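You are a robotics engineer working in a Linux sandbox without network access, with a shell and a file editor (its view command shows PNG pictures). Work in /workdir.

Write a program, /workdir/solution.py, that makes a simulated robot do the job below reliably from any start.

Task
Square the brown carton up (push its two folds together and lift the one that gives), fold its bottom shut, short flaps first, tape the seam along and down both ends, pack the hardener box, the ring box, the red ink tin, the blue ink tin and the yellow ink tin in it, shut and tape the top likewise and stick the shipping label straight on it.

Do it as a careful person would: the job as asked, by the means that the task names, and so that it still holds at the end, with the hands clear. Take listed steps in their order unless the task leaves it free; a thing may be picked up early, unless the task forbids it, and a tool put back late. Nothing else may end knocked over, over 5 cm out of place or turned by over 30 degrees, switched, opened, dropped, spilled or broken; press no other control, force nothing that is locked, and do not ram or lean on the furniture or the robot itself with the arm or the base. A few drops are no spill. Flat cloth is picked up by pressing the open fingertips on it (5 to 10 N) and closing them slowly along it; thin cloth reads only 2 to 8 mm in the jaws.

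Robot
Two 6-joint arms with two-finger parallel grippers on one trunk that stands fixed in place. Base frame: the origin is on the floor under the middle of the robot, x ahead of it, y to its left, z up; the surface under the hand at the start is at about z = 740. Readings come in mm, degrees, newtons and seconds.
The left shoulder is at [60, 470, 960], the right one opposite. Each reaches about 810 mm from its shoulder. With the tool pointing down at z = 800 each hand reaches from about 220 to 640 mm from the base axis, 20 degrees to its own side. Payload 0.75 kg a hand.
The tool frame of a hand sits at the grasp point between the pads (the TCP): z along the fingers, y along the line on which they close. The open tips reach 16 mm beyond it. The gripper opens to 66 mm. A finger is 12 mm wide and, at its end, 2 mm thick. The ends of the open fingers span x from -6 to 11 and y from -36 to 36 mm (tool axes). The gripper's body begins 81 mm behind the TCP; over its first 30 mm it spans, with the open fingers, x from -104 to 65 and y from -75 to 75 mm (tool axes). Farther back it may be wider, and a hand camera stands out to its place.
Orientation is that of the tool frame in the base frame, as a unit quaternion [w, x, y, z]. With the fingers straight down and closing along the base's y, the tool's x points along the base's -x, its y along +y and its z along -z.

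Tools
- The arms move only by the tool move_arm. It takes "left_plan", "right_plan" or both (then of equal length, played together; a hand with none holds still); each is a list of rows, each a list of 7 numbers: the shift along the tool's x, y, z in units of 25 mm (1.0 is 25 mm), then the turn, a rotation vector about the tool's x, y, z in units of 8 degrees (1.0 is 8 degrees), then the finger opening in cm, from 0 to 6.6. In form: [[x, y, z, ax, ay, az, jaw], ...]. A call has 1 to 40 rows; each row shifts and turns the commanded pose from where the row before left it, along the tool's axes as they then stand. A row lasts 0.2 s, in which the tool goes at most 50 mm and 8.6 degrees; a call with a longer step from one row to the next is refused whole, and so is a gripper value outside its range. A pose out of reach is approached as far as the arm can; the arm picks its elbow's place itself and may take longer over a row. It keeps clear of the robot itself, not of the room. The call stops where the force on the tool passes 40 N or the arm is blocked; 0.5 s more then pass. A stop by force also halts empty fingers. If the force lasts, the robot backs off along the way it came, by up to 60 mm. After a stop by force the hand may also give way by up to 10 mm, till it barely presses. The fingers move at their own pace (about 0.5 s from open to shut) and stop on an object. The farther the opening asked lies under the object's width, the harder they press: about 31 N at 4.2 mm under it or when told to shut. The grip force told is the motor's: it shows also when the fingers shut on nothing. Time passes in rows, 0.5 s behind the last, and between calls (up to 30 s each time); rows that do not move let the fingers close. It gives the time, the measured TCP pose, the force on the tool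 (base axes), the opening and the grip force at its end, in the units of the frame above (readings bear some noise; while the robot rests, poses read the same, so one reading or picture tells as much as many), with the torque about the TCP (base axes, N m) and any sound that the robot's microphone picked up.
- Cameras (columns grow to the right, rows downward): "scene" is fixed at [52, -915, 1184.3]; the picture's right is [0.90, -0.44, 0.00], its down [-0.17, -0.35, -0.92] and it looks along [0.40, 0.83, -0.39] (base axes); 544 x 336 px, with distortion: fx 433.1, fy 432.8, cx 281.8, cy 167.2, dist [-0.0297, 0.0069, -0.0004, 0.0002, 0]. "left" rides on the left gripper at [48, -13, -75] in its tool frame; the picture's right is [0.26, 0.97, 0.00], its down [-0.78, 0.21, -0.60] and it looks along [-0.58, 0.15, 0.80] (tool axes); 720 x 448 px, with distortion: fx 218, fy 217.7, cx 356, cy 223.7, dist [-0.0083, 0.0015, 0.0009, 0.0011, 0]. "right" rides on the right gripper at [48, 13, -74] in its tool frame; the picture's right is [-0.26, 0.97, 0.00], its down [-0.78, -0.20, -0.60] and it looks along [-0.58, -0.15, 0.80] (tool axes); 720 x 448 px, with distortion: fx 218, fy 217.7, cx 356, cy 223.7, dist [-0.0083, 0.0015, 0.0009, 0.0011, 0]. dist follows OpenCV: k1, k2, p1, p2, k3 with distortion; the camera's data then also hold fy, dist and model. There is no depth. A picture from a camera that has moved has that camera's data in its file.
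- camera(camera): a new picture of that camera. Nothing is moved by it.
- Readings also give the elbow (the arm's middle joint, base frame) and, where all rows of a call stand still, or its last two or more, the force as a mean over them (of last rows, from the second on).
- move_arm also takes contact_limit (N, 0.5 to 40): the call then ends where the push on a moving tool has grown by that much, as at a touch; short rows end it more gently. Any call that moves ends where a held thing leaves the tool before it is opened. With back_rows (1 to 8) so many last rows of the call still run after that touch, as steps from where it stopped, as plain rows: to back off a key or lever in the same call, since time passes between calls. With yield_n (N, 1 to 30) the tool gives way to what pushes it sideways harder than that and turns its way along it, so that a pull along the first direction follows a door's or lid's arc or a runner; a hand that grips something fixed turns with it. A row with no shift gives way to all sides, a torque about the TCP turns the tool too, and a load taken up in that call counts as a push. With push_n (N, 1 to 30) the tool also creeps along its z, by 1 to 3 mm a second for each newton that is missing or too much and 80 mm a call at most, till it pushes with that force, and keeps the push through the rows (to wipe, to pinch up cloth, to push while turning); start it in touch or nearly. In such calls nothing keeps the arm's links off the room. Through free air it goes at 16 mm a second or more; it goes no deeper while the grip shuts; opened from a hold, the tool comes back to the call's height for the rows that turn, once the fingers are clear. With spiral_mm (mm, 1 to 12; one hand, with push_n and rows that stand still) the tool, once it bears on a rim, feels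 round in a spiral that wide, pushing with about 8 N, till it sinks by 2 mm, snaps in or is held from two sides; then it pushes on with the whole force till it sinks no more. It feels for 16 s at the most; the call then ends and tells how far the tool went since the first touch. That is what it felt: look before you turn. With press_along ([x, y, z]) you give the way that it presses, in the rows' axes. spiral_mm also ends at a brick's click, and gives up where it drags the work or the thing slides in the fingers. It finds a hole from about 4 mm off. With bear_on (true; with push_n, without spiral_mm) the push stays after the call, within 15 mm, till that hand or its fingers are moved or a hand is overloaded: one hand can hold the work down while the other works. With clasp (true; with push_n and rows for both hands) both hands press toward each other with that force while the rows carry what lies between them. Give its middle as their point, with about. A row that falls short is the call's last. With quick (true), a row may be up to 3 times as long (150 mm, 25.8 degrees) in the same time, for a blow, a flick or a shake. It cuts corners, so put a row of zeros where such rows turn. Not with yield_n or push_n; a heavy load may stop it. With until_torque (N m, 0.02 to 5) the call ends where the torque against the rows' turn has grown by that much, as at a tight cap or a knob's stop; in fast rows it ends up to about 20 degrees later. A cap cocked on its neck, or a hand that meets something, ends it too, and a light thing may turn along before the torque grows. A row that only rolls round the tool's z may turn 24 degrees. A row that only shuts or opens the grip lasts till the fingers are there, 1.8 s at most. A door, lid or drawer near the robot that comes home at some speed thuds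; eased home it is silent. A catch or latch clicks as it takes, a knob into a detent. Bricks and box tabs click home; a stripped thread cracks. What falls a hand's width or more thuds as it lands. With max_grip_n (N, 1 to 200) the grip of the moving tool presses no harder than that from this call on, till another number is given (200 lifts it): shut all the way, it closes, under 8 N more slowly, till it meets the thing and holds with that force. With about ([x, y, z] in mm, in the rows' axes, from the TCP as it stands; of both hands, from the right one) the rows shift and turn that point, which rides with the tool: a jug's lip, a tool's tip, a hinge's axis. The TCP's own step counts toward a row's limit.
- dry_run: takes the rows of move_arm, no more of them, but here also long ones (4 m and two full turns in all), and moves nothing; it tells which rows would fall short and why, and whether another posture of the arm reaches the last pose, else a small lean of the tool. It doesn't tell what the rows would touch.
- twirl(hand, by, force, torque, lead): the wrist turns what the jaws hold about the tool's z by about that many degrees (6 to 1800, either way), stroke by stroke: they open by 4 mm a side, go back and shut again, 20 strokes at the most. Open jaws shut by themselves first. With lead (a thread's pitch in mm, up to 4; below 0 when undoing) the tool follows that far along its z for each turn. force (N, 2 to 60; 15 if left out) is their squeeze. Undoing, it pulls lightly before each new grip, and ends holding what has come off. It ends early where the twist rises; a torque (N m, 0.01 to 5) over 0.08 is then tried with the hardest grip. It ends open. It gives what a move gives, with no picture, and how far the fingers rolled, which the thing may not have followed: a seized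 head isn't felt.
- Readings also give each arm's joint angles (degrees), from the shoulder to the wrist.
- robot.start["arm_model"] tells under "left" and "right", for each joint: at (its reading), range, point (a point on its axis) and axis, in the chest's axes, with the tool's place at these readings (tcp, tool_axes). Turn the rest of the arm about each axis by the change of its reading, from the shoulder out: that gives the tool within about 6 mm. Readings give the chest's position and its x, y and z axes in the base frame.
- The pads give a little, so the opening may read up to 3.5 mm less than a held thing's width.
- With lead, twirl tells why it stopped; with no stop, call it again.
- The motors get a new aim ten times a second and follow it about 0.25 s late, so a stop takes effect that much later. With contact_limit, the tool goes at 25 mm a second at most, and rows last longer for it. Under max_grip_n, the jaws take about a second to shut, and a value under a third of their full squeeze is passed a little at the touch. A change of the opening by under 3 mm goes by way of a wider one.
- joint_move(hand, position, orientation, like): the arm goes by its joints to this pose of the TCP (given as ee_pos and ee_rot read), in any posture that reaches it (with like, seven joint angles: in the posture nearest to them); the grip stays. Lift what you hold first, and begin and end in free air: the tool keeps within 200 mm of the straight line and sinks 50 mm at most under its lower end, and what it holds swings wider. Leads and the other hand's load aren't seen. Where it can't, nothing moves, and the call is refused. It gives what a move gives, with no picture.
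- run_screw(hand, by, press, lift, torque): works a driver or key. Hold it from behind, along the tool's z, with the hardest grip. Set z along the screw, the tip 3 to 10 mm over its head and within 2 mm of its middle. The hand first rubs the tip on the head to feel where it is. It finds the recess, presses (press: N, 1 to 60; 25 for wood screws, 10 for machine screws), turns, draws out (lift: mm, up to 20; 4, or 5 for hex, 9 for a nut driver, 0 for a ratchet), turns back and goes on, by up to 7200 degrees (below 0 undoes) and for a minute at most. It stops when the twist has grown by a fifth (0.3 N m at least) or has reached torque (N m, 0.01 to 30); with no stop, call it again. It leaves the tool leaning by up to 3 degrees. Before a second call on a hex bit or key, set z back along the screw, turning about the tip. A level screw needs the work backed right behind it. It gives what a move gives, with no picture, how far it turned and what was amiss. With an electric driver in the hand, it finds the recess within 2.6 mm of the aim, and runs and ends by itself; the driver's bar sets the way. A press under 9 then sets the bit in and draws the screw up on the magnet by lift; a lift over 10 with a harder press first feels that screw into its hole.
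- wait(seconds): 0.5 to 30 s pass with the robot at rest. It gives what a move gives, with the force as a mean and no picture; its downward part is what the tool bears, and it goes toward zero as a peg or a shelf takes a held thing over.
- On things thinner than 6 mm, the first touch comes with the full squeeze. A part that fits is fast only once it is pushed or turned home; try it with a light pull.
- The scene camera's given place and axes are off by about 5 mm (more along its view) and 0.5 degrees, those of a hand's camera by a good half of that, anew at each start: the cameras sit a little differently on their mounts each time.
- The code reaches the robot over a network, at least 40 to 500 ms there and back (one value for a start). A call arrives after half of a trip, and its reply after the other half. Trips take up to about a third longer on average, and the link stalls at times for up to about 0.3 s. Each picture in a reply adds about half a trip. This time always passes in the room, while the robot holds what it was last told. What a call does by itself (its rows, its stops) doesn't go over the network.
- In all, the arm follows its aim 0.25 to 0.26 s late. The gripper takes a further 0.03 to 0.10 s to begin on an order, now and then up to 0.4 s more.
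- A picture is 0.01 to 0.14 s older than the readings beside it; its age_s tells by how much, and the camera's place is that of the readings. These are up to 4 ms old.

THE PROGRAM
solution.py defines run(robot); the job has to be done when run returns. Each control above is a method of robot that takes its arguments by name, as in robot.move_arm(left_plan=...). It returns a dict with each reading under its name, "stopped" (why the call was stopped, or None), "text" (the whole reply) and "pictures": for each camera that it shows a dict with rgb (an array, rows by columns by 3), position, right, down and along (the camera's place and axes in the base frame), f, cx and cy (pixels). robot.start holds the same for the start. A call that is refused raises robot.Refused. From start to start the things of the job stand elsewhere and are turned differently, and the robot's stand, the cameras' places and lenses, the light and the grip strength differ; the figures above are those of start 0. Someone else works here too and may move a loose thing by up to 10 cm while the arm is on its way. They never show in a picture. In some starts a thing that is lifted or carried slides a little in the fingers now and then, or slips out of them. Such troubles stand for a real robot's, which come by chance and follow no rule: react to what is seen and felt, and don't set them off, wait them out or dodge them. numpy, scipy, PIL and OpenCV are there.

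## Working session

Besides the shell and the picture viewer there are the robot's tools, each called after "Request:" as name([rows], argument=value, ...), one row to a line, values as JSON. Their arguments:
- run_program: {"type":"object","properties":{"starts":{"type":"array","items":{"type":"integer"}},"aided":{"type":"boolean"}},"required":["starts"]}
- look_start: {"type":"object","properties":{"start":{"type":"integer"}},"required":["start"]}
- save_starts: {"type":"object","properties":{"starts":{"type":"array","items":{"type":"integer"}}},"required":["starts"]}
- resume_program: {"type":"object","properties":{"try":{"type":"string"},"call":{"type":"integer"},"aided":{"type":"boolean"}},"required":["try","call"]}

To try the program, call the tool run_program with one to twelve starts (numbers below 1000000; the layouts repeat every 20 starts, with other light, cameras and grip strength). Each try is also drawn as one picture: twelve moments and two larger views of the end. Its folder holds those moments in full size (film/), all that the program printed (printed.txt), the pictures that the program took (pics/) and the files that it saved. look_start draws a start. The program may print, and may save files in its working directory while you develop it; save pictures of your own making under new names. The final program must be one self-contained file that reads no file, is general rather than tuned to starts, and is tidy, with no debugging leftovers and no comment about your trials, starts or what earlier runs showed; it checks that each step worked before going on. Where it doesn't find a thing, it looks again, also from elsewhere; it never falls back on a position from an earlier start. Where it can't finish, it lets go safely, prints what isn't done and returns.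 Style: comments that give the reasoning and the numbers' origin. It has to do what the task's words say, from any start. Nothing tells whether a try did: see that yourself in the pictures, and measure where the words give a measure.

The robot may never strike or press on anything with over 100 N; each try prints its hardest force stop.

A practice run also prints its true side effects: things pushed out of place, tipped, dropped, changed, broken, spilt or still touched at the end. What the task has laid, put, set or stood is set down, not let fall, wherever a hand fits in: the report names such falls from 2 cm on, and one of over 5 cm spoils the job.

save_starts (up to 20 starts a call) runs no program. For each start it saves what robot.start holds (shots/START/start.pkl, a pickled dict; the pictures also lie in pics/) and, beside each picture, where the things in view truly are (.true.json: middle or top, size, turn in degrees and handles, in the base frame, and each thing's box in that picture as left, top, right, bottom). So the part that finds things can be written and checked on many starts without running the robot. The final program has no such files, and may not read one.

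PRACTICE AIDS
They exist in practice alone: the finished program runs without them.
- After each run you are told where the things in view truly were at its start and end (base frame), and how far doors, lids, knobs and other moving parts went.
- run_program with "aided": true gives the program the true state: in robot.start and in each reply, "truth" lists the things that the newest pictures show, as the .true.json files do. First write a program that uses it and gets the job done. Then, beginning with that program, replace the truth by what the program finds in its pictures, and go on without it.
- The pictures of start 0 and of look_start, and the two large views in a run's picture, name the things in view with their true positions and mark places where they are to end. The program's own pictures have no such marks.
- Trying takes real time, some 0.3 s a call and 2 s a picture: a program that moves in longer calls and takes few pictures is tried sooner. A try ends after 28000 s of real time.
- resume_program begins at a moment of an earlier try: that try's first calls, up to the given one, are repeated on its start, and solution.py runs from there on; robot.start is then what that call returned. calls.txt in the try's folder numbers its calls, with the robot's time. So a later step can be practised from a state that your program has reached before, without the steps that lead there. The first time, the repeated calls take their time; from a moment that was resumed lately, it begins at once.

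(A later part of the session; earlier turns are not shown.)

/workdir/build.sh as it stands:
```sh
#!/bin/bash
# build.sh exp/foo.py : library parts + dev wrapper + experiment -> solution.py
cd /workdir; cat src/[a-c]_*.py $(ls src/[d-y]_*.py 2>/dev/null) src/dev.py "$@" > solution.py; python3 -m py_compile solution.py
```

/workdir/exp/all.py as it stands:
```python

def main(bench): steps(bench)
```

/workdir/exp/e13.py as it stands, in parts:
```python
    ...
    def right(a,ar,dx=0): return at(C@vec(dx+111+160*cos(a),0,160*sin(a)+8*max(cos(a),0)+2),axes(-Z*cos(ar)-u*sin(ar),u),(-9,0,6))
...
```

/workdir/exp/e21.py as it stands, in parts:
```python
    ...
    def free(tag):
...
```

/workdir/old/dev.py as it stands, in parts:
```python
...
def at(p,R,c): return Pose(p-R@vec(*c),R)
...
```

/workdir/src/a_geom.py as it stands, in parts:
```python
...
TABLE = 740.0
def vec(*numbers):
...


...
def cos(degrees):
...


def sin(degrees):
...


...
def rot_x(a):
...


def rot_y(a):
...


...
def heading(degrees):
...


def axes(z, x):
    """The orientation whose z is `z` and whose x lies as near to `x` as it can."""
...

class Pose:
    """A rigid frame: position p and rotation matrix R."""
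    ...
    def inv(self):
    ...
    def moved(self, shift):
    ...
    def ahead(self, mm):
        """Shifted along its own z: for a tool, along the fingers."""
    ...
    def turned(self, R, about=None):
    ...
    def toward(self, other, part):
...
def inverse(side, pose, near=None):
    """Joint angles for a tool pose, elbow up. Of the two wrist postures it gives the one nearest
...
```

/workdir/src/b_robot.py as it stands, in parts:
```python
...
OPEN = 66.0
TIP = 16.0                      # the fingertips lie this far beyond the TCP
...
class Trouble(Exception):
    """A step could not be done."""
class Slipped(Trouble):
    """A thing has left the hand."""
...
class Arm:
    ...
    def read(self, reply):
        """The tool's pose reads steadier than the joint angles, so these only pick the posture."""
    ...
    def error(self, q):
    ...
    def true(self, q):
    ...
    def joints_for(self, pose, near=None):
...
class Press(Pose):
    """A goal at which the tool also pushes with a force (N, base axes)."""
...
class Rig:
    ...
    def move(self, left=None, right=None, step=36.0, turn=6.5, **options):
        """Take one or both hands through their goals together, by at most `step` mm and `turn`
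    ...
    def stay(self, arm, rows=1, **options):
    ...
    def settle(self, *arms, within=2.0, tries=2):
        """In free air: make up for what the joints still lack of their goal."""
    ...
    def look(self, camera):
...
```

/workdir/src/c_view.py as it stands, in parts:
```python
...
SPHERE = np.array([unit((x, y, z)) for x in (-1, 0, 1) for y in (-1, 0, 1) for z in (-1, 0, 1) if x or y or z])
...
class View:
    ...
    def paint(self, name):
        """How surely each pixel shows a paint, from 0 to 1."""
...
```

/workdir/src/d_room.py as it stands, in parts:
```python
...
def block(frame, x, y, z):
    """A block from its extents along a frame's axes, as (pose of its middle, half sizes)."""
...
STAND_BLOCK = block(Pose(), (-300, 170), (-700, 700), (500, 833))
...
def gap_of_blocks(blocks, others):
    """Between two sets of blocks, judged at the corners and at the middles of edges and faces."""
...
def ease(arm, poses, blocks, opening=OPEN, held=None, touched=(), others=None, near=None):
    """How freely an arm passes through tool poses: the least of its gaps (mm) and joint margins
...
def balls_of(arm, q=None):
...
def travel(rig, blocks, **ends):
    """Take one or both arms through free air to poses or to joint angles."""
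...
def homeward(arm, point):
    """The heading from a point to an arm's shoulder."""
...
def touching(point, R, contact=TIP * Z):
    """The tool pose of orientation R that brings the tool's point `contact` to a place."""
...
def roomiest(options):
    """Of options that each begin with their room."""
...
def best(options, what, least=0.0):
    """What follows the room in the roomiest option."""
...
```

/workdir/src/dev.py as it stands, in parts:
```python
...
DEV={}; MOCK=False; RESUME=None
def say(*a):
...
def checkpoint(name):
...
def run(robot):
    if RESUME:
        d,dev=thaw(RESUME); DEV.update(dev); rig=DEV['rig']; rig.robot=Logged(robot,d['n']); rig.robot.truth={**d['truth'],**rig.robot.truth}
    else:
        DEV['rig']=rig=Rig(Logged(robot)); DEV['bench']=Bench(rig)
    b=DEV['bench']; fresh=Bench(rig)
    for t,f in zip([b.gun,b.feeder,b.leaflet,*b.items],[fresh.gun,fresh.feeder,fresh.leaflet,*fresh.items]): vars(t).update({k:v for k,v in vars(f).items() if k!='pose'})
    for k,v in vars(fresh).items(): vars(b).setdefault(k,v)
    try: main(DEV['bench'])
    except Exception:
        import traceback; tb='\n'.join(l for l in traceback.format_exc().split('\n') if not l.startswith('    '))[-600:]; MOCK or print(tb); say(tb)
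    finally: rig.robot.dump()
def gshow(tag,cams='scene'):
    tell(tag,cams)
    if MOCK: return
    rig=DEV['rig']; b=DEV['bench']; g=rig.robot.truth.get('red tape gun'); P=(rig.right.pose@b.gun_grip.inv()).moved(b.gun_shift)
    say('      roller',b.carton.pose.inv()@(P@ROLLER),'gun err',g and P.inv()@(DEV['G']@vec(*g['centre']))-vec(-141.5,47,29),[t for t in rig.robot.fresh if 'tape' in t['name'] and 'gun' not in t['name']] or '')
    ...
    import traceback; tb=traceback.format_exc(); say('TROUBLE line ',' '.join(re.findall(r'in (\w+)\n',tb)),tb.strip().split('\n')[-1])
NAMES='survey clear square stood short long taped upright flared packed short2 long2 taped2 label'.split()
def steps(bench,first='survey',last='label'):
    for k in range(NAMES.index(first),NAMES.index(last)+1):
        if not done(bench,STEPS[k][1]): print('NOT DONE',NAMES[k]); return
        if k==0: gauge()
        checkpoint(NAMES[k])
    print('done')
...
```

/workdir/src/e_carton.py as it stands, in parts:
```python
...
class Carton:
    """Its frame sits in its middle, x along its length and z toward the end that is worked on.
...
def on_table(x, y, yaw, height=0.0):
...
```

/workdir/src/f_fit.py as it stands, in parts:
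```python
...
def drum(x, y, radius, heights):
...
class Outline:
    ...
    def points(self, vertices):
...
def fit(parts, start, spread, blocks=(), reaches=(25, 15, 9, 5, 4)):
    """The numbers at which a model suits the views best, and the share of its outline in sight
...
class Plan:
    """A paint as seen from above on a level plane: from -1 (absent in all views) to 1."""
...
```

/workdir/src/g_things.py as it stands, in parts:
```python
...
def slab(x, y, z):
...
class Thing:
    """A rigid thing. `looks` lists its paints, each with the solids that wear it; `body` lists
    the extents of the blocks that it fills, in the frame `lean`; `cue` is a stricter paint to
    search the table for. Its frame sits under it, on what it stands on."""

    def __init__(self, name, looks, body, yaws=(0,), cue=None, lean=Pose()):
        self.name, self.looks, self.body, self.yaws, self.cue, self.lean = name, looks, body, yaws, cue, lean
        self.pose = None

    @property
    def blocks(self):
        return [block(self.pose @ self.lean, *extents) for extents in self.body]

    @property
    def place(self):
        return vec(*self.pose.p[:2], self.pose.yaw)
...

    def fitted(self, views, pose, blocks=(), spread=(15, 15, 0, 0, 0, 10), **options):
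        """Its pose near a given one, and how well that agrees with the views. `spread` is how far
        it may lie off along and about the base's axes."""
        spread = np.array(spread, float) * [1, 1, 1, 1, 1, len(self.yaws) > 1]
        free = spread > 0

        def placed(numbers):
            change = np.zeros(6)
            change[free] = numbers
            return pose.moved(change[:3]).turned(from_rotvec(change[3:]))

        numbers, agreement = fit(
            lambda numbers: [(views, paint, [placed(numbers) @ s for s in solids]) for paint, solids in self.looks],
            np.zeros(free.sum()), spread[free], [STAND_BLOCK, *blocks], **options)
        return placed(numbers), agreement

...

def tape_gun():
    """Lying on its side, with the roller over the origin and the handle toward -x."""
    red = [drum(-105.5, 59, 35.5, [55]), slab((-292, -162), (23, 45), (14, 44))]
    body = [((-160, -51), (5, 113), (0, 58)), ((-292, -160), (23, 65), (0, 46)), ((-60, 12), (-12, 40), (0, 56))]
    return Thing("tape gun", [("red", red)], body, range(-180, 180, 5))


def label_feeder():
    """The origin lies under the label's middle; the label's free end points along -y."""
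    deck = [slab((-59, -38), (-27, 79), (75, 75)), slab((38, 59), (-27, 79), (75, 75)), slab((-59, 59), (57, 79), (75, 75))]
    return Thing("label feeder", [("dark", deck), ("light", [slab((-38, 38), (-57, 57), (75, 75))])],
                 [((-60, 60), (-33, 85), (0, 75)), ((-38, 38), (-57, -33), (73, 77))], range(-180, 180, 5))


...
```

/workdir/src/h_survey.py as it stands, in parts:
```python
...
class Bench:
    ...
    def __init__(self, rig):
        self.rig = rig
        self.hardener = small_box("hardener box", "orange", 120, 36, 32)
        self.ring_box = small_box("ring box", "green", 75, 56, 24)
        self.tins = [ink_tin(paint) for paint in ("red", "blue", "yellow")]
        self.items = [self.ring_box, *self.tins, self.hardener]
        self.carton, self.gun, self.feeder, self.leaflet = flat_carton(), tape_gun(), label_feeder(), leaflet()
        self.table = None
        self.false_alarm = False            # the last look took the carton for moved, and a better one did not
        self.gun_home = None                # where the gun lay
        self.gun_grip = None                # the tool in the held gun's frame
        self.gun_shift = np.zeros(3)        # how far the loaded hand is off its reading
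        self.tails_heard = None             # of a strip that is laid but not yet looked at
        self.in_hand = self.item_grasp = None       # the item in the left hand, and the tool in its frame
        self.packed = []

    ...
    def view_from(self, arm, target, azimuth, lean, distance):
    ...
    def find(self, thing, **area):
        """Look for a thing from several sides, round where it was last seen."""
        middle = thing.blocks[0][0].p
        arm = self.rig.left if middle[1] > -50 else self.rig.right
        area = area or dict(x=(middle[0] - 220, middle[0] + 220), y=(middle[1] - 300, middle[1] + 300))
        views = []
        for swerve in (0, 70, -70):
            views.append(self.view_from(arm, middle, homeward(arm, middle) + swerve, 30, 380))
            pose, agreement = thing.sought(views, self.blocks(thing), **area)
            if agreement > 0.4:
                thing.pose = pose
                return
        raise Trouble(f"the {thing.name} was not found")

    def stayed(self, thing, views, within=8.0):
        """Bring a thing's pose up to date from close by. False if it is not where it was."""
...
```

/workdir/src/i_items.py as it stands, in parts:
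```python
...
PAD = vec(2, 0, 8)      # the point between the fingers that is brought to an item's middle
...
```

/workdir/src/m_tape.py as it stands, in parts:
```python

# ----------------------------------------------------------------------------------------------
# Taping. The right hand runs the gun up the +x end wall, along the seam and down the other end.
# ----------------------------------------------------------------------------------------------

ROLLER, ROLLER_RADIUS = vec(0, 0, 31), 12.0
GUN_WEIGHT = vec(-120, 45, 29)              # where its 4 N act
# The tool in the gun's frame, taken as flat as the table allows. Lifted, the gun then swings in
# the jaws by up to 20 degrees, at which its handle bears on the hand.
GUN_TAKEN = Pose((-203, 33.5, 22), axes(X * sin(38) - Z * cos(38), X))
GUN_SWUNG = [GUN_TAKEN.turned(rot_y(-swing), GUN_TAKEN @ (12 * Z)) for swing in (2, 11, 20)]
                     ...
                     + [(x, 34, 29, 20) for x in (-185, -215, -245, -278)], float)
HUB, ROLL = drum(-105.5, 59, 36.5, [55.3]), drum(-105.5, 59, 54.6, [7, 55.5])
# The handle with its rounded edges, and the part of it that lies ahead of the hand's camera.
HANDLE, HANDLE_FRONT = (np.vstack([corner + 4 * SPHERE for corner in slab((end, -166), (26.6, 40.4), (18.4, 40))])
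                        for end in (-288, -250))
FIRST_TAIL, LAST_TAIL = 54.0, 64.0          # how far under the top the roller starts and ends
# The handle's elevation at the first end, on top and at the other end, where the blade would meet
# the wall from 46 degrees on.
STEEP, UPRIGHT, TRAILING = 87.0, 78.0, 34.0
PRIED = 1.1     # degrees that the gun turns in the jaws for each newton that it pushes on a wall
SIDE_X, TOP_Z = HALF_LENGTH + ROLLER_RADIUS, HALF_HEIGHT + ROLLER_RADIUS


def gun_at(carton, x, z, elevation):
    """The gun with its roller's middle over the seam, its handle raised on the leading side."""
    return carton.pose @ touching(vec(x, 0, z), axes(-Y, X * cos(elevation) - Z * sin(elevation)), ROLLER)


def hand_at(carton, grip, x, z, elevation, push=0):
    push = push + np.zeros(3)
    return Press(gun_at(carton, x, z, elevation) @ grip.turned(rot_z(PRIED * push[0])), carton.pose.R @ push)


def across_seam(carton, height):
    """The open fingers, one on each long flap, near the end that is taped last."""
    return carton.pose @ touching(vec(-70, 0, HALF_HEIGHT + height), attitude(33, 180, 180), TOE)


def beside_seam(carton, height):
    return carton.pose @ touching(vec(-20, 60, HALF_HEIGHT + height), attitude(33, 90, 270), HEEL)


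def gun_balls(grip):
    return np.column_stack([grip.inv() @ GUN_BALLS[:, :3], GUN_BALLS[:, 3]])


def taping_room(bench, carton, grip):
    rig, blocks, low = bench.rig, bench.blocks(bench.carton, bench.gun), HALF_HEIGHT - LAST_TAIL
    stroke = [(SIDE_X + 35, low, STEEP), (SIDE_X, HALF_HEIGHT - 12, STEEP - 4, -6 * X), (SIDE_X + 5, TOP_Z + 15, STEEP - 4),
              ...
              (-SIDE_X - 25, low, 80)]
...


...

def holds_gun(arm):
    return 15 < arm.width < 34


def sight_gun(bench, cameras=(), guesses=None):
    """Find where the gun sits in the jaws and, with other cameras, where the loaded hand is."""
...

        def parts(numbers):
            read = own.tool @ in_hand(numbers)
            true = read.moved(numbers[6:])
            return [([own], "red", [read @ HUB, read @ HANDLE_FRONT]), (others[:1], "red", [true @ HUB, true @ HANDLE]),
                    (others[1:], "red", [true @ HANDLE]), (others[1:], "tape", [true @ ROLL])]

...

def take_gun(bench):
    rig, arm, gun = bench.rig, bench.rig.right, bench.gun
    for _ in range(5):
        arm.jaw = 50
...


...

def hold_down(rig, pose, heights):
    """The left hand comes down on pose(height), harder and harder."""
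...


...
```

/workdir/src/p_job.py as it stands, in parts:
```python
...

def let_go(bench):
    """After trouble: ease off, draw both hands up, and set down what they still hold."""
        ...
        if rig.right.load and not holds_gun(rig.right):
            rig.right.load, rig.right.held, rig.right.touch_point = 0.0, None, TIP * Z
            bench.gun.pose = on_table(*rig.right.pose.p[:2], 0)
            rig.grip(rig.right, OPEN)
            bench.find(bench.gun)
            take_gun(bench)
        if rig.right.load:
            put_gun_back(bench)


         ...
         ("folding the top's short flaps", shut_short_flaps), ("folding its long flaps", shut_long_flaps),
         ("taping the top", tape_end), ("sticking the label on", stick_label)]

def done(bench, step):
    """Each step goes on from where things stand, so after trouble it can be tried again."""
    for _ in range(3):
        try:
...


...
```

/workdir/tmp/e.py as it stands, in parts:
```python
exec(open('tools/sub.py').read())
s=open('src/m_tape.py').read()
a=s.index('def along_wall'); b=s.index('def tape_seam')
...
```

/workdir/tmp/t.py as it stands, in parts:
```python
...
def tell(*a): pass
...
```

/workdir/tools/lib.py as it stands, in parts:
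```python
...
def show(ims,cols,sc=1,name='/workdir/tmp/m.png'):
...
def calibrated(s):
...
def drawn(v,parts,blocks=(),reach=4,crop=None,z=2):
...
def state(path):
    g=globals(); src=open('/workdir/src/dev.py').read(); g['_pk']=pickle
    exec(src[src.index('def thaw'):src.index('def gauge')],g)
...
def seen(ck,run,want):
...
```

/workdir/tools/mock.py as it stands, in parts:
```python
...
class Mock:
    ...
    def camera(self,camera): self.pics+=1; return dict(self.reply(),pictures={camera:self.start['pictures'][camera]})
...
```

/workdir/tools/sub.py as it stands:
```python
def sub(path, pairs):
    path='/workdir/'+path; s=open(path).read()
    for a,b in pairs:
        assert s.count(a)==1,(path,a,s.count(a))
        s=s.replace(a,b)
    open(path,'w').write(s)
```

```bash
cd /workdir; python3 - <<'E'
import re
s=open('src/m_tape.py').read()
a=s.index('ROLLER, ROLLER_RADIUS'); b=s.index('FIRST_TAIL, LAST_TAIL')
consts=s[a:b]
c=s.index('def gun_balls'); d=s.index('def taping_room'); balls=s[c:d]
e=s.index('def holds_gun'); f=s.index('def take_gun'); g=s.index('def hold_down')
sight=s[e:f]
open('src/m_tape.py','w').write(s[:a]+s[b:c]+s[d:e]+s[g:])
open('src/m_gun.py','w').write('''

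# ----------------------------------------------------------------------------------------------
# Handling the tape gun, with the right hand
# ----------------------------------------------------------------------------------------------

'''+consts+'\n\n'+balls+sight)
open('old/take_gun.py','w').write(s[f:g])
E
cat >> src/m_gun.py <<'E'
def gun_grasp(bench, pose):
    """The room to take the gun where it lies, and the tool there: steeper near the robot's stand."""
    if pose.R[2, 2] < 0.99 or pose.p[2] > TABLE + 10:
        return -np.inf, None
    options, above = [], (pose @ GUN_TAKEN).moved(90 * Z)
    for steeper in range(0, 40, 6):
        grasp = pose @ GUN_TAKEN.turned(rot_y(steeper), GUN_TAKEN @ (6 * Z))
        room = ease(bench.rig.right, [above, above.toward(grasp, 0.5), grasp], bench.blocks(bench.gun), 50,
                    near=inverse("right", above))[0]
        options.append((min(room, 12) - steeper / 10, grasp))
    return roomiest(options)


def on_tail(gun, lean, way):
    """The jaws across the handle's tail, from whichever side is up, leaning away from the head."""
    along, up = gun.R[:, 0], max([*gun.R.T[1:], *-gun.R.T[1:]], key=lambda axis: axis[2])
    return touching(gun @ TAIL, axes(along * sin(lean) - up * cos(lean), way * along), PAD)


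def laying_gun(gun, grasp):
    """The tool, with a grasp on the tail, as the hanging gun is swung head first toward its place
    and then goes down round its roller."""
    way = np.sign((gun.inv() @ on_tail(gun, 0, 1)).R[:, 1] @ grasp.R[:, 1])
    return [on_tail(gun, lean, way).moved(ahead * gun.R[:, 0] + up * Z) for lean, ahead, up in
            ((0, 130, 290), (25, 160, 280), (50, 190, 270), (50, 190, 230), (45, 120, 200), (35, 60, 150), (22, 20, 85), (10, 0, 0))]


def right_gun(bench):
    """Lift a gun that cannot be taken as it lies by its tail, so that it hangs, and lay it down on
    its side plate. One that stood on edge is let go at a slant, past its point of tipping."""
    rig, arm, gun, blocks, options = bench.rig, bench.rig.right, bench.gun, bench.blocks(bench.gun), []
    lift = 290 * Z + 60 * heading(homeward(arm, gun.pose @ TAIL))
    for lean, way in product(range(-20, 41, 10), (1, -1)):
        grasp = on_tail(gun.pose, lean, way)
        room, q = ease(arm, [grasp.ahead(-80), grasp, *(grasp.moved(part * lift) for part in (0.3, 0.65, 1))], blocks)
        options.append((min(room, 15) - abs(lean) / 10, lean, way, q))
    lean, way, q = best(options, "pick the tape gun up", -5)
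    arm.jaw = OPEN
    travel(rig, bench.blocks(), right=q - arm.error(q))
    if not bench.stayed(gun, [rig.look("right"), rig.look("scene")], within=20):
        return
    grasp, options = on_tail(gun.pose, lean, way), []
    grip = gun.pose.inv() @ grasp
    slant = Pose().turned(rot_x(50 * round(abs(grip.R[2, 1]))), 15 * Y)
    for place in product((300, 350, 400), (-560, -480, -400), (-20, 5, 30)):
        pose = on_table(*place) @ Pose(TAIL * (-1, -1, 0))
        room, q = ease(arm, laying_gun(pose @ slant, grip), blocks, 30)
        swept = block(pose, (-292, 70), (-30, 115), (0, 60))
        options.append((min(room, gap_of_blocks([swept], blocks), gun_grasp(bench, pose)[0] + 8), pose, q))
    pose, q = best(options, "lay the tape gun down", -5)
    rig.move(right=grasp, step=12)
    rig.settle(arm)
    rig.grip(arm, 0, max_grip_n=16)         # at half the grip it hangs within 20 degrees of plumb
    arm.load, arm.load_point = 4.0, PAD
    rig.move(right=grasp.moved(lift), step=10)
    if not holds_gun(arm):
        raise Slipped(gun)
    arm.held = np.array([(0, 0, 140, 70), (0, 0, 220, 40)], float)
    travel(rig, blocks, right=q - arm.error(q))
    *down, last = laying_gun(pose @ slant, grip)
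    rig.move(right=down, step=10)
    gun.pose, arm.load, arm.held = pose, 0.0, None
    rig.move(right=last, step=6)
    rig.grip(arm, OPEN)
    rig.move(right=last.ahead(-80), step=12)


def take_gun(bench):
    rig, arm, gun = bench.rig, bench.rig.right, bench.gun
    for _ in range(8):
        if gun_grasp(bench, gun.pose)[0] < 0:
            right_gun(bench)
            continue
        arm.jaw, before = 50, gun.pose @ GUN_WEIGHT
        travel(rig, bench.blocks(), right=(gun.pose @ GUN_TAKEN).moved(90 * Z))
        if not bench.stayed(gun, [rig.look("right"), rig.look("scene")]):
            continue
        if not bench.gun_fallen and (not bench.gun_home or np.linalg.norm(before - bench.gun_home @ GUN_WEIGHT) > 35):
            bench.gun_home = gun.pose       # where it lay at first, or where someone has put it since
        grasp, flat = gun_grasp(bench, gun.pose)[1], gun.pose @ GUN_TAKEN
        for height in (35, 0):
            rig.move(right=grasp.moved(height * Z), step=12)
            rig.settle(arm)
        if np.linalg.norm(arm.pose.p - grasp.p) < 7:
            rig.grip(arm, 0, max_grip_n=200)
        if holds_gun(arm):
            arm.load, arm.load_point = 4.0, GUN_TAKEN.inv() @ GUN_WEIGHT
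            rig.move(right=flat.moved(80 * Z), step=10, turn=3)
            rig.move(right=flat.moved(120 * Z))
            return sight_gun(bench, guesses=GUN_SWUNG)
        rig.grip(arm, OPEN)
        rig.move(right=flat.moved(120 * Z))
    raise Trouble("the tape gun could not be picked up")


def put_gun_back(bench):
    """Its head meets the table first, and it swings back in the jaws as the hand goes on down."""
    rig, arm, gun = bench.rig, bench.rig.right, bench.gun
    gun.pose = bench.gun_home
    grasp, flat = gun_grasp(bench, gun.pose)[1], gun.pose @ GUN_TAKEN
    travel(rig, bench.blocks(gun), right=flat.moved(115 * Z))
    rig.settle(arm)
    rig.move(right=flat.moved(60 * Z), step=8)
    if not holds_gun(arm):
        raise Slipped(gun)
    arm.load, arm.held, arm.touch_point, bench.gun_fallen = 0.0, None, TIP * Z, False
    rig.move(right=[grasp.moved(10 * Z), Press(grasp, -3 * Z)], step=8, turn=3)
    tell("gun down")
    rig.grip(arm, 50)
    rig.move(right=[arm.pose.moved(35 * Z), flat.moved(90 * Z)], step=15)
    bench.stayed(gun, [rig.look("right"), rig.look("scene")])
E
python3 - <<'E'
exec(open('/workdir/tools/sub.py').read())
sub('/workdir/src/m_gun.py',[('''# The tool in the gun's frame, taken as flat''','''TAIL = vec(-240, 34, 29)                    # held here, it swings freely between the fingers
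# The tool in the gun's frame, taken as flat''')])
E
cat > tmp/g1.py <<'E'
exec(open('/workdir/tools/lib.py').read())
D,b,V=seen('065_start26/ck_long2.pkl','065_start26',[535,537,539,541,542])
D2,b2,V2=seen('064_start23/ck_long2.pkl','064_start23',range(710,730))
print([v.n for v in V2])
ims=[]
for v in V[1:]+V2[:4]:
    r=v.paint('red')*v.free; ys,xs=np.nonzero(r>0.8)
    if len(xs)==0: continue
    x=int(np.clip(np.median(xs)-120,0,v.width-240)); y=int(np.clip(np.median(ys)-110,0,v.height-220))
    ims.append(v.rgb[y:y+220,x:x+240])
show(ims,4,1.6)
E
python3 tmp/g1.py
```

```text
[713]Traceback (most recent call last):
  File "<stdin>", line 2, in <module>
  File "<string>", line 2, in sub
FileNotFoundError: [Errno 2] No such file or directory: '/workdir//workdir/src/m_gun.py'
```

View /workdir/tmp/m.png

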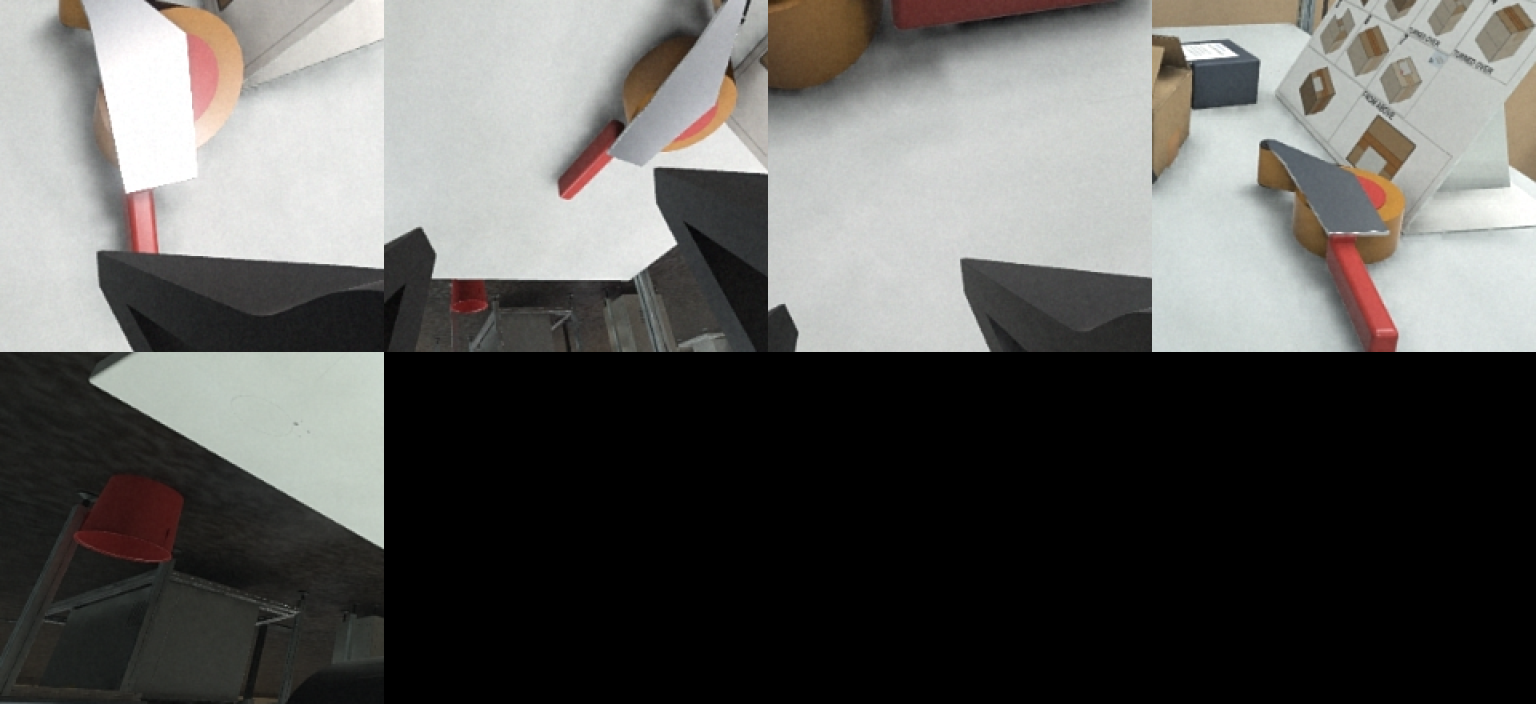

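```bash
cd /workdir; python3 - <<'E'
exec(open('tools/sub.py').read())
sub('src/m_gun.py',[('''# The tool in the gun's frame, taken as flat''','''TAIL = vec(-240, 34, 29)                    # held here, it swings freely between the fingers
# The tool in the gun's frame, taken as flat'''),
('''HUB, ROLL = drum(-105.5, 59, 36.5, [55.3]), drum(-105.5, 59, 54.6, [7, 55.5])
# The handle with its rounded edges, and the part of it that lies ahead of the hand's camera.
HANDLE, HANDLE_FRONT = (np.vstack([corner + 4 * SPHERE for corner in slab((end, -166), (26.6, 40.4), (18.4, 40))])
                        for end in (-288, -250))
''','')])
s=open('src/g_things.py').read()
a=s.index('def tape_gun'); b=s.index('def label_feeder')
s=s[:a]+'''HUB, ROLL = drum(-105.5, 59, 36.5, [55.3]), drum(-105.5, 59, 54.6, [7, 55.5])
# The gun's handle with its rounded edges, and the part of it that a hand that holds it sees.
HANDLE, HANDLE_FRONT = (np.vstack([corner + 4 * SPHERE for corner in slab((end, -166), (26.6, 40.4), (18.4, 40))])
                        for end in (-288, -250))


class TapeGun(Thing):
    """It lies on its side plate, with the roller over the origin and the handle toward -x."""

    def __init__(self):
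        body = [((-160, -51), (5, 113), (0, 58)), ((-292, -160), (23, 45), (0, 46)), ((-60, 12), (-12, 40), (0, 56))]
        super().__init__("tape gun", [("red", [HUB, HANDLE]), ("taped card", [ROLL])], body, range(-180, 180, 5))

    def sought(self, views, blocks=(), **area):
        """After a fall it may lie on any side or lean on something. Then the places at which the
        views agree on red give the handle's line, and each way to lie along it is tried."""
        level, agreement = super().sought(views, blocks, **area)
        options = [(agreement + 0.06, level)]
        plans = [Plan(views, "red", TABLE + z, blocks=blocks, **area) for z in range(12, 170, 12) if agreement < 0.7]
        red = np.vstack([np.zeros((0, 3)), *(plan.points[plan.image > 0.6] for plan in plans)])
        if len(red) > 50:
            red = red[np.argsort(np.linalg.norm(red - np.median(red, 0), axis=1))[:-len(red) // 20]]
            line = np.linalg.svd(red - red.mean(0), full_matrices=False)[2][0]
            for along, side in product((line, -line), range(0, 360, 90)):
                tail = red[red @ along < np.percentile(red @ along, 15)].mean(0)
                pose = touching(tail, axes(along, -Z) @ rot_y(-90) @ rot_x(side), vec(-275, 34, 29))
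                options.append(self.fitted(views, pose, blocks, (20, 20, 20, 10, 10, 10))[::-1])
        note("gun options", [option[0] for option in options])
        return roomiest(options)[::-1]


'''+s[b:]
open('src/g_things.py','w').write(s)
sub('src/h_survey.py',[('tape_gun()','TapeGun()'),
('''        self.gun_grip = None ''','''        self.gun_fallen = False             # it has slipped out of the hand since it lay there
        self.gun_grip = None ''')])
sub('src/dev.py',[('''    for k,v in vars(fresh).items()''','''    b.gun.__class__=TapeGun
    for k,v in vars(fresh).items()''')])
E
cat > tmp/g1.py <<'E'
exec(open('/workdir/tools/lib.py').read())
import time
def note(w,v): print('  ',w,np.round(v,2).tolist())
def report(pose,G,t):
    c=pose@vec(-141.5,46,29); print('   err',c-G@vec(*t['centre']),'yaw %.0f/%.0f tilt %.0f/%.0f'%(pose.yaw,t['yaw'],np.degrees(np.arccos(pose.R[2,2])),t['tilt']))
D,b,V=seen('065_start26/ck_long2.pkl','065_start26',[535,537,539,542])
g=TapeGun(); t=[t for t in V[0].truth if 'gun' in t['name']][0]
for vs in (V,V[:3],[V[0],V[3]],V[:2]+V[3:]):
    t0=time.time(); pose,ag=g.sought(vs,b.blocks(b.gun),x=(300,800),y=(-700,-100)); print(len(vs),'%.2f'%ag,'%.1fs'%(time.time()-t0)); report(pose,D['G'],t)
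pose,ag=g.sought(V,b.blocks(b.gun),x=(300,800),y=(-700,-100))
show([drawn(v,[(p,[pose@s for s in S]) for p,S in g.looks],crop=240) for v in V],4,0.8)
for s in range(0,20,2):
    rig,V,T,flat=calibrated(s); t0=time.time(); pose,ag=g.sought(V,x=(130,850),y=(-850,-250)); print(s,'%.2f'%ag,'%.1fs'%(time.time()-t0),end=''); report(pose,Pose(),T['red tape gun'])
E
python3 tmp/g1.py
```

```text
   gun options [0.18, 0.29, 0.4, 0.48, 0.28, 0.4, 0.33, 0.37, 0.38]
4 0.48 5.4s
   err [-3.5  2.7  0. ] yaw 80/81 tilt 176/176
   gun options [0.13, 0.33, 0.27, 0.3, 0.28, 0.36, 0.15, 0.44, 0.18]
3 0.44 3.9s
   err [-3.1  2.2 -0.4] yaw 80/81 tilt 177/176
   gun options [0.19, 0.2, 0.24, 0.26, 0.22, 0.19, 0.37, 0.32, 0.26]
2 0.37 2.8s
   err [-2.2  0.8 -6.3] yaw 68/81 tilt 89/176
   gun options [0.18, 0.18, 0.15, 0.14, 0.14, 0.17, 0.23, 0.15, 0.12]
3 0.23 4.1s
   err [ 2.  -1.7 -9.7] yaw 62/81 tilt 93/176
   gun options [0.18, 0.29, 0.4, 0.48, 0.28, 0.4, 0.33, 0.37, 0.38]
   gun options [0.72, 0.17, 0.2, 0.15, 0.16, 0.7, 0.31, 0.2, 0.31]
0 0.72 8.7s   err [2.1 0.4 0. ] yaw 26/25 tilt 0/0
   gun options [0.81]
2 0.81 1.0s   err [ 0.7 -0.4  0. ] yaw 14/13 tilt 0/0
   gun options [0.76]
4 0.76 0.9s   err [ 0.7 -0.9  0. ] yaw 10/10 tilt 0/0
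   gun options [0.8]
6 0.80 0.9s   err [-3.3 -3.5  0. ] yaw 12/11 tilt 0/0
   gun options [0.76, 0.16, 0.11, 0.15, 0.15, 0.15, 0.15, 0.08, 0.11]
8 0.76 9.2s   err [-4.5 -4.1  0. ] yaw 13/12 tilt 0/0
   gun options [0.78]
10 0.78 0.9s   err [-0.4  1.   0. ] yaw 11/10 tilt 0/0
   gun options [0.78]
12 0.78 0.9s   err [-2.9 -1.2  0. ] yaw 11/10 tilt 0/0
   gun options [0.72, 0.71, 0.32, 0.26, 0.3, 0.13, 0.17, 0.12, 0.16]
14 0.72 8.9s   err [5.9 2.2 0. ] yaw 10/10 tilt 0/0
   gun options [0.75, 0.2, 0.22, 0.2, 0.19, 0.71, 0.24, 0.22, 0.28]
16 0.75 9.8s   err [-1.   0.2  0. ] yaw 11/10 tilt 0/0
   gun options [0.76, 0.14, 0.2, 0.13, 0.17, 0.71, 0.24, 0.34, 0.28]
18 0.76 9.1s   err [3.7 1.8 0. ] yaw 34/33 tilt 0/0
```

View /workdir/tmp/m.png

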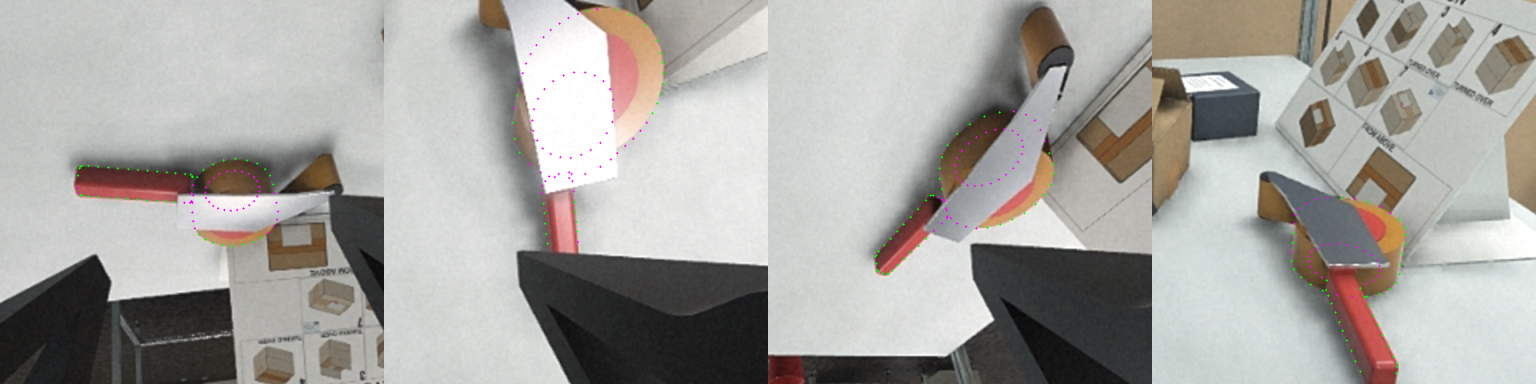

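```bash
cd /workdir; python3 - <<'E'
exec(open('tools/sub.py').read())
s=open('src/g_things.py').read()
a=s.index('class TapeGun'); b=s.index('def label_feeder')
s=s[:a]+'''class TapeGun(Thing):
    """It lies on its side plate, with the roller over the origin and the handle toward -x."""

    def __init__(self):
        body = [((-160, -51), (5, 113), (0, 58)), ((-292, -160), (23, 45), (0, 46)), ((-60, 12), (-12, 40), (0, 56))]
        super().__init__("tape gun", [("red", [HUB, HANDLE])], body, range(-180, 180, 5))

    def parts(self, views, pose):
        facing = [view for view in views if (pose.inv() @ view.pose.p)[2] > 75]
        return [(facing, "red", [HUB, HANDLE]), ([view for view in views if view not in facing], "red", [HANDLE]),
                (views, "taped card", [ROLL, drum(0, 0, 12.5, [7, 55.5])])]

    def fitted(self, views, pose, blocks=(), **options):
        plate = [block(pose, x, y, (0, 3)) for x, y in (((-172, -70), (18, 74)), ((-70, 0), (3, 40)))]
        return super().fitted(views, pose, [*blocks, *plate], **options)

    def sought(self, views, blocks=(), **area):
        """After a fall it may lie on any side or lean on something. Then the places at which the
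        views agree on red give the handle's line, and each way to lie along it is tried."""
        level, agreement = super().sought(views, blocks, **area)
        if agreement > 0.6:
            return level, agreement
        plans = [Plan(views, "red", TABLE + z, blocks=blocks, **area) for z in range(12, 170, 12)]
        red, options = np.vstack([plan.points[plan.image > 0.6] for plan in plans]), [(agreement + 0.05, level)]
        if len(red) > 50:
            red = red[np.argsort(np.linalg.norm(red - np.median(red, 0), axis=1))[:-len(red) // 20]]
            line = np.linalg.svd(red - red.mean(0), full_matrices=False)[2][0]
            handle, end = Thing("handle", [("red", [HANDLE])], [], self.yaws), vec(-275, 34, 29)
            for along in (line, -line):
                rough = touching(red[red @ along < np.percentile(red @ along, 15)].mean(0), axes(along, -Z) @ rot_y(-90), end)
                pose = handle.fitted(views, rough, blocks, spread=(40, 40, 40, 10, 10, 10), reaches=(40, 25, 15, 9))[0]
                for side in range(0, 360, 45):
                    lying = touching(pose @ end, axes(pose.R[:, 0], -Z) @ rot_y(-90) @ rot_x(side), end)
                    for reaches in ((15, 9), (9, 5, 4)):
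                        lying, agreement = self.fitted(views, lying, blocks, spread=(20, 20, 20, 8, 8, 8), reaches=reaches)
                    options.append((agreement, lying))
        note("gun options", [option[0] for option in options])
        return roomiest(options)[::-1]


'''+s[b:]
open('src/g_things.py','w').write(s)
sub('src/g_things.py',[('''    def fitted(self, views, pose, blocks=(), spread=(15, 15, 0, 0, 0, 10), **options):
''','''    def parts(self, views, pose):
        """Its looks, each with the views that can show it when it lies at about a pose."""
        return [(views, *look) for look in self.looks]

    def fitted(self, views, pose, blocks=(), spread=(15, 15, 0, 0, 0, 10), **options):
'''),
('''        numbers, agreement = fit(
            lambda numbers: [(views, paint, [placed(numbers) @ s for s in solids]) for paint, solids in self.looks],
            np.zeros(free.sum()), spread[free], [STAND_BLOCK, *blocks], **options)
''','''        def parts(numbers):
            return [(seeing, paint, [placed(numbers) @ solid for solid in solids]) for seeing, paint, solids in looks]

        numbers, agreement = fit(parts, np.zeros(free.sum()), spread[free], [STAND_BLOCK, *blocks], **options)
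'''),
('''        free = spread > 0
''','''        free, looks = spread > 0, self.parts(views, pose)
''')])
E
python3 tmp/g1.py
```

```text
   gun options [0.14, 0.24, 0.26, 0.39, 0.43, 0.73, 0.31, 0.22, 0.14, 0.29, 0.18, 0.27, 0.35, 0.42, 0.23, 0.35, 0.27]
4 0.73 7.0s
   err [-3.9  1.8 -0.7] yaw 81/81 tilt 175/176
   gun options [0.11, 0.23, 0.16, 0.22, 0.29, 0.36, 0.25, 0.29, 0.24, 0.21, 0.26, 0.4, 0.46, 0.74, 0.38, 0.21, 0.15]
3 0.74 5.0s
   err [-3.7  2.  -0.7] yaw 81/81 tilt 174/176
   gun options [0.15, 0.21, 0.2, 0.24, 0.3, 0.38, 0.3, 0.31, 0.32, 0.24, 0.34, 0.48, 0.48, 0.33, 0.37, 0.24, 0.21]
2 0.48 3.6s
   err [ -4.1  -1.  -10.1] yaw 73/81 tilt 88/176
   gun options [0.14, 0.19, 0.18, 0.14, 0.19, 0.26, 0.19, 0.18, 0.21, 0.17, 0.24, 0.32, 0.31, 0.27, 0.28, 0.17, 0.15]
3 0.32 5.2s
   err [  0.   -0.9 -12.3] yaw 69/81 tilt 92/176
   gun options [0.14, 0.24, 0.26, 0.39, 0.43, 0.73, 0.31, 0.22, 0.14, 0.29, 0.18, 0.27, 0.35, 0.42, 0.23, 0.35, 0.27]
   gun options [0.64, 0.13, 0.15, 0.16, 0.14, 0.14, 0.13, 0.12, 0.12, 0.64, 0.38, 0.32, 0.25, 0.38, 0.24, 0.22, 0.32]
0 0.64 14.8s   err [ 3.1 -0.2 -2.5] yaw 25/25 tilt 2/0
2 0.68 1.1s   err [ 0.5 -0.5  0. ] yaw 14/13 tilt 0/0
4 0.63 1.1s   err [ 0.2 -1.1  0. ] yaw 10/10 tilt 0/0
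6 0.66 1.0s   err [-3.5 -3.9  0. ] yaw 11/11 tilt 0/0
8 0.62 0.9s   err [-4.6 -4.5  0. ] yaw 12/12 tilt 0/0
10 0.63 0.8s   err [-0.5  0.4  0. ] yaw 11/10 tilt 0/0
12 0.66 0.8s   err [-3.3 -1.5  0. ] yaw 11/10 tilt 0/0
14 0.61 0.8s   err [5.5 2.3 0. ] yaw 10/10 tilt 0/0
16 0.60 0.8s   err [-2.  -0.5  0. ] yaw 11/10 tilt 0/0
18 0.64 1.0s   err [3.2 1.4 0. ] yaw 34/33 tilt 0/0
```

```bash
cd /workdir; python3 - <<'E'
exec(open('tools/sub.py').read())
sub('src/g_things.py',[('''        if agreement > 0.6:
            return level, agreement
''','''        if agreement > self.sure:
            return level, agreement
'''),('[(agreement + 0.05, level)]','[(agreement, level)]'),
('''            for along in (line, -line):
''','''            for along in (line, -line, line * (1, 1, 0), -line * (1, 1, 0)):
'''),
('''                for side in range(0, 360, 45):
''','''                for side in range(0, 360, 45 if along[2] else 90):
'''),
('''toward -x."""

    def __init__(self):
        body = [((-160''','''toward -x."""

    sure = 0.53     # on a wrong side, its handle alone gives up to 0.48

    def __init__(self):
        body = [((-160'''),
('''on what it stands on."""

''','''on what it stands on."""

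    sure = 0.4      # the share of its outline that must be seen

''')])
sub('src/h_survey.py',[('''        views = []
        for swerve in (0, 70, -70):
            views.append(self.view_from(arm, middle, homeward(arm, middle) + swerve, 30, 380))
            pose, agreement = thing.sought(views, self.blocks(thing), **area)
            if agreement > 0.4:
                thing.pose = pose
                return
''','''        views = [self.rig.look("scene")] if arm is self.rig.right else []
        for swerve, lean in ((0, 30), (70, 30), (-70, 30), (0, 5), (140, 20)):
            with suppress(Trouble):
                views.append(self.view_from(arm, middle, homeward(arm, middle) + swerve, lean, 380))
                pose, agreement = thing.sought(views, self.blocks(thing), **area)
                note("find", (agreement, pose))
                if agreement > thing.sure:
                    thing.pose = pose
                    return
''')])
sub('src/m_gun.py',[('''    rig.move(right=last.ahead(-80), step=12)
''','''    rig.move(right=last.ahead(-80), step=12)
    bench.find(gun)
'''),
('''def take_gun(bench):''','''def find_fallen_gun(bench):
    rig, arm = bench.rig, bench.rig.right
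    bench.gun.pose = on_table(*(arm.pose @ arm.load_point)[:2], 0) @ Pose(GUN_WEIGHT * (-1, -1, 0))
    arm.load, arm.held, arm.touch_point, bench.gun_fallen = 0.0, None, TIP * Z, True
    rig.grip(arm, OPEN)
    bench.find(bench.gun)


def take_gun(bench):''')])
sub('src/p_job.py',[('''            rig.right.load, rig.right.held, rig.right.touch_point = 0.0, None, TIP * Z
            bench.gun.pose = on_table(*rig.right.pose.p[:2], 0)
            rig.grip(rig.right, OPEN)
            bench.find(bench.gun)
            take_gun(bench)
        if rig.right.load:
            put_gun_back(bench)
''','''            find_fallen_gun(bench)
        if rig.right.load or bench.tails_heard is not None:
            tidy_up(bench)
'''),
('''def let_go(bench):''','''def tidy_up(bench):
    if bench.gun_fallen and not bench.rig.right.load:
        take_gun(bench)
    if bench.rig.right.load:
        put_gun_back(bench)


def let_go(bench):'''),
('''("sticking the label on", stick_label)]''','''("sticking the label on", stick_label), ("putting the tape gun back", tidy_up)]'''),
('''tried again."""
    for _ in range(3):''','''tried again."""
    for _ in range(4):''')])
sub('src/dev.py',[("taped2 label'","taped2 label tidy'"),("last='label'","last='tidy'")])
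E
cat > exp/gd1.py <<'E'
def gtrue(tag):
    if MOCK: return
    rig=DEV['rig']; b=DEV['bench']; t=rig.robot.truth['red tape gun']; P=b.gun.pose
    say('GUN',tag,'true',t['centre'],t['yaw'],t['tilt'],'age',rig.robot.n-t['n'],'| err',P@vec(-141.5,46,29)-DEV['G']@vec(*t['centre']),'%.0f %.0f'%(P.yaw,np.degrees(np.arccos(P.R[2,2]))))
def main(bench):
    rig=bench.rig; arm=rig.right
    steps(bench,'survey','survey'); gtrue('start')
    rng=np.random.default_rng(int(bench.gun.pose.p[0]))
    for k in range(3):
        if not done(bench,take_gun): return
        c=Carton(Pose()).at(365,-85,-26)
        end=taping_room(bench,c,bench.gun_grip)[1]; q=arm.q+rng.uniform(0.3,0.8)*(end-arm.q)
        P=arm.true(q); P=P.moved(vec(-60,-40,max(0,820-(balls_of(arm,q)[:,2]).min())))
        with suppress(Trouble): travel(rig,bench.blocks(bench.gun),right=arm.joints_for(P,q))
        rig.grip(arm,30); rig.stay(arm,3); rig.grip(arm,0)
        let_go(bench); gtrue('fallen'); checkpoint(f'fallen{k}')
    done(bench,tidy_up); gtrue('end')
E
cat tools/mock_extra.py; ./build.sh exp/all.py; python3 tools/mock.py -q 10 7; ./build.sh exp/gd1.py
```

```text
g['holds_gun']=lambda *a:True
class _V(View):
    free=np.zeros(3)
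    def __init__(s): pass
Rig.look=lambda rig,c: rig.robot.camera(camera=c) and _V()
g['tape_share']=lambda *a:1.0
_rep=Mock.reply; Mock.reply=lambda m:dict(_rep(m),heard='rip rip')
_say=g['say']; g['say']=lambda *a: a[0]=='heard' or _say(*a)
def _look(rig,c):
    rig.robot.camera(camera=c); v=_V(); v.tool=rig.arms[c].pose if c in rig.arms else None; return v
Rig.look=_look
g['STEPS'][0]=('survey',survey)
    low: take ring box -8.0
    low: square the carton up 3.8
    ERR run main steps done tape_end take_gun stayed fitted fitted parts AttributeError: '_V' object has no attribute 'pose'
10 mock: robot time 227 s, 96 calls, 32 pics, cpu 20.9 s
    ERR run main steps done tape_end take_gun stayed fitted fitted parts AttributeError: '_V' object has no attribute 'pose'
7 mock: robot time 263 s, 124 calls, 39 pics, cpu 24.9 s
```

```bash
cd /workdir; sed -i 's/    free=np.zeros(3)/    free=np.zeros(3); pose=Pose()/' tools/mock_extra.py; ./build.sh exp/all.py; (python3 tools/mock.py -q 10 & python3 tools/mock.py -q 7; wait); ./build.sh exp/gd1.py
```

```text
    low: take ring box -8.0
    low: square the carton up 3.8
    low: turn the carton upright 3.4
    low: way in 5.7
done
10 mock: robot time 794 s, 328 calls, 141 pics, cpu 75.5 s
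    low: way in 5.2
done
7 mock: robot time 856 s, 359 calls, 148 pics, cpu 77.6 s
```

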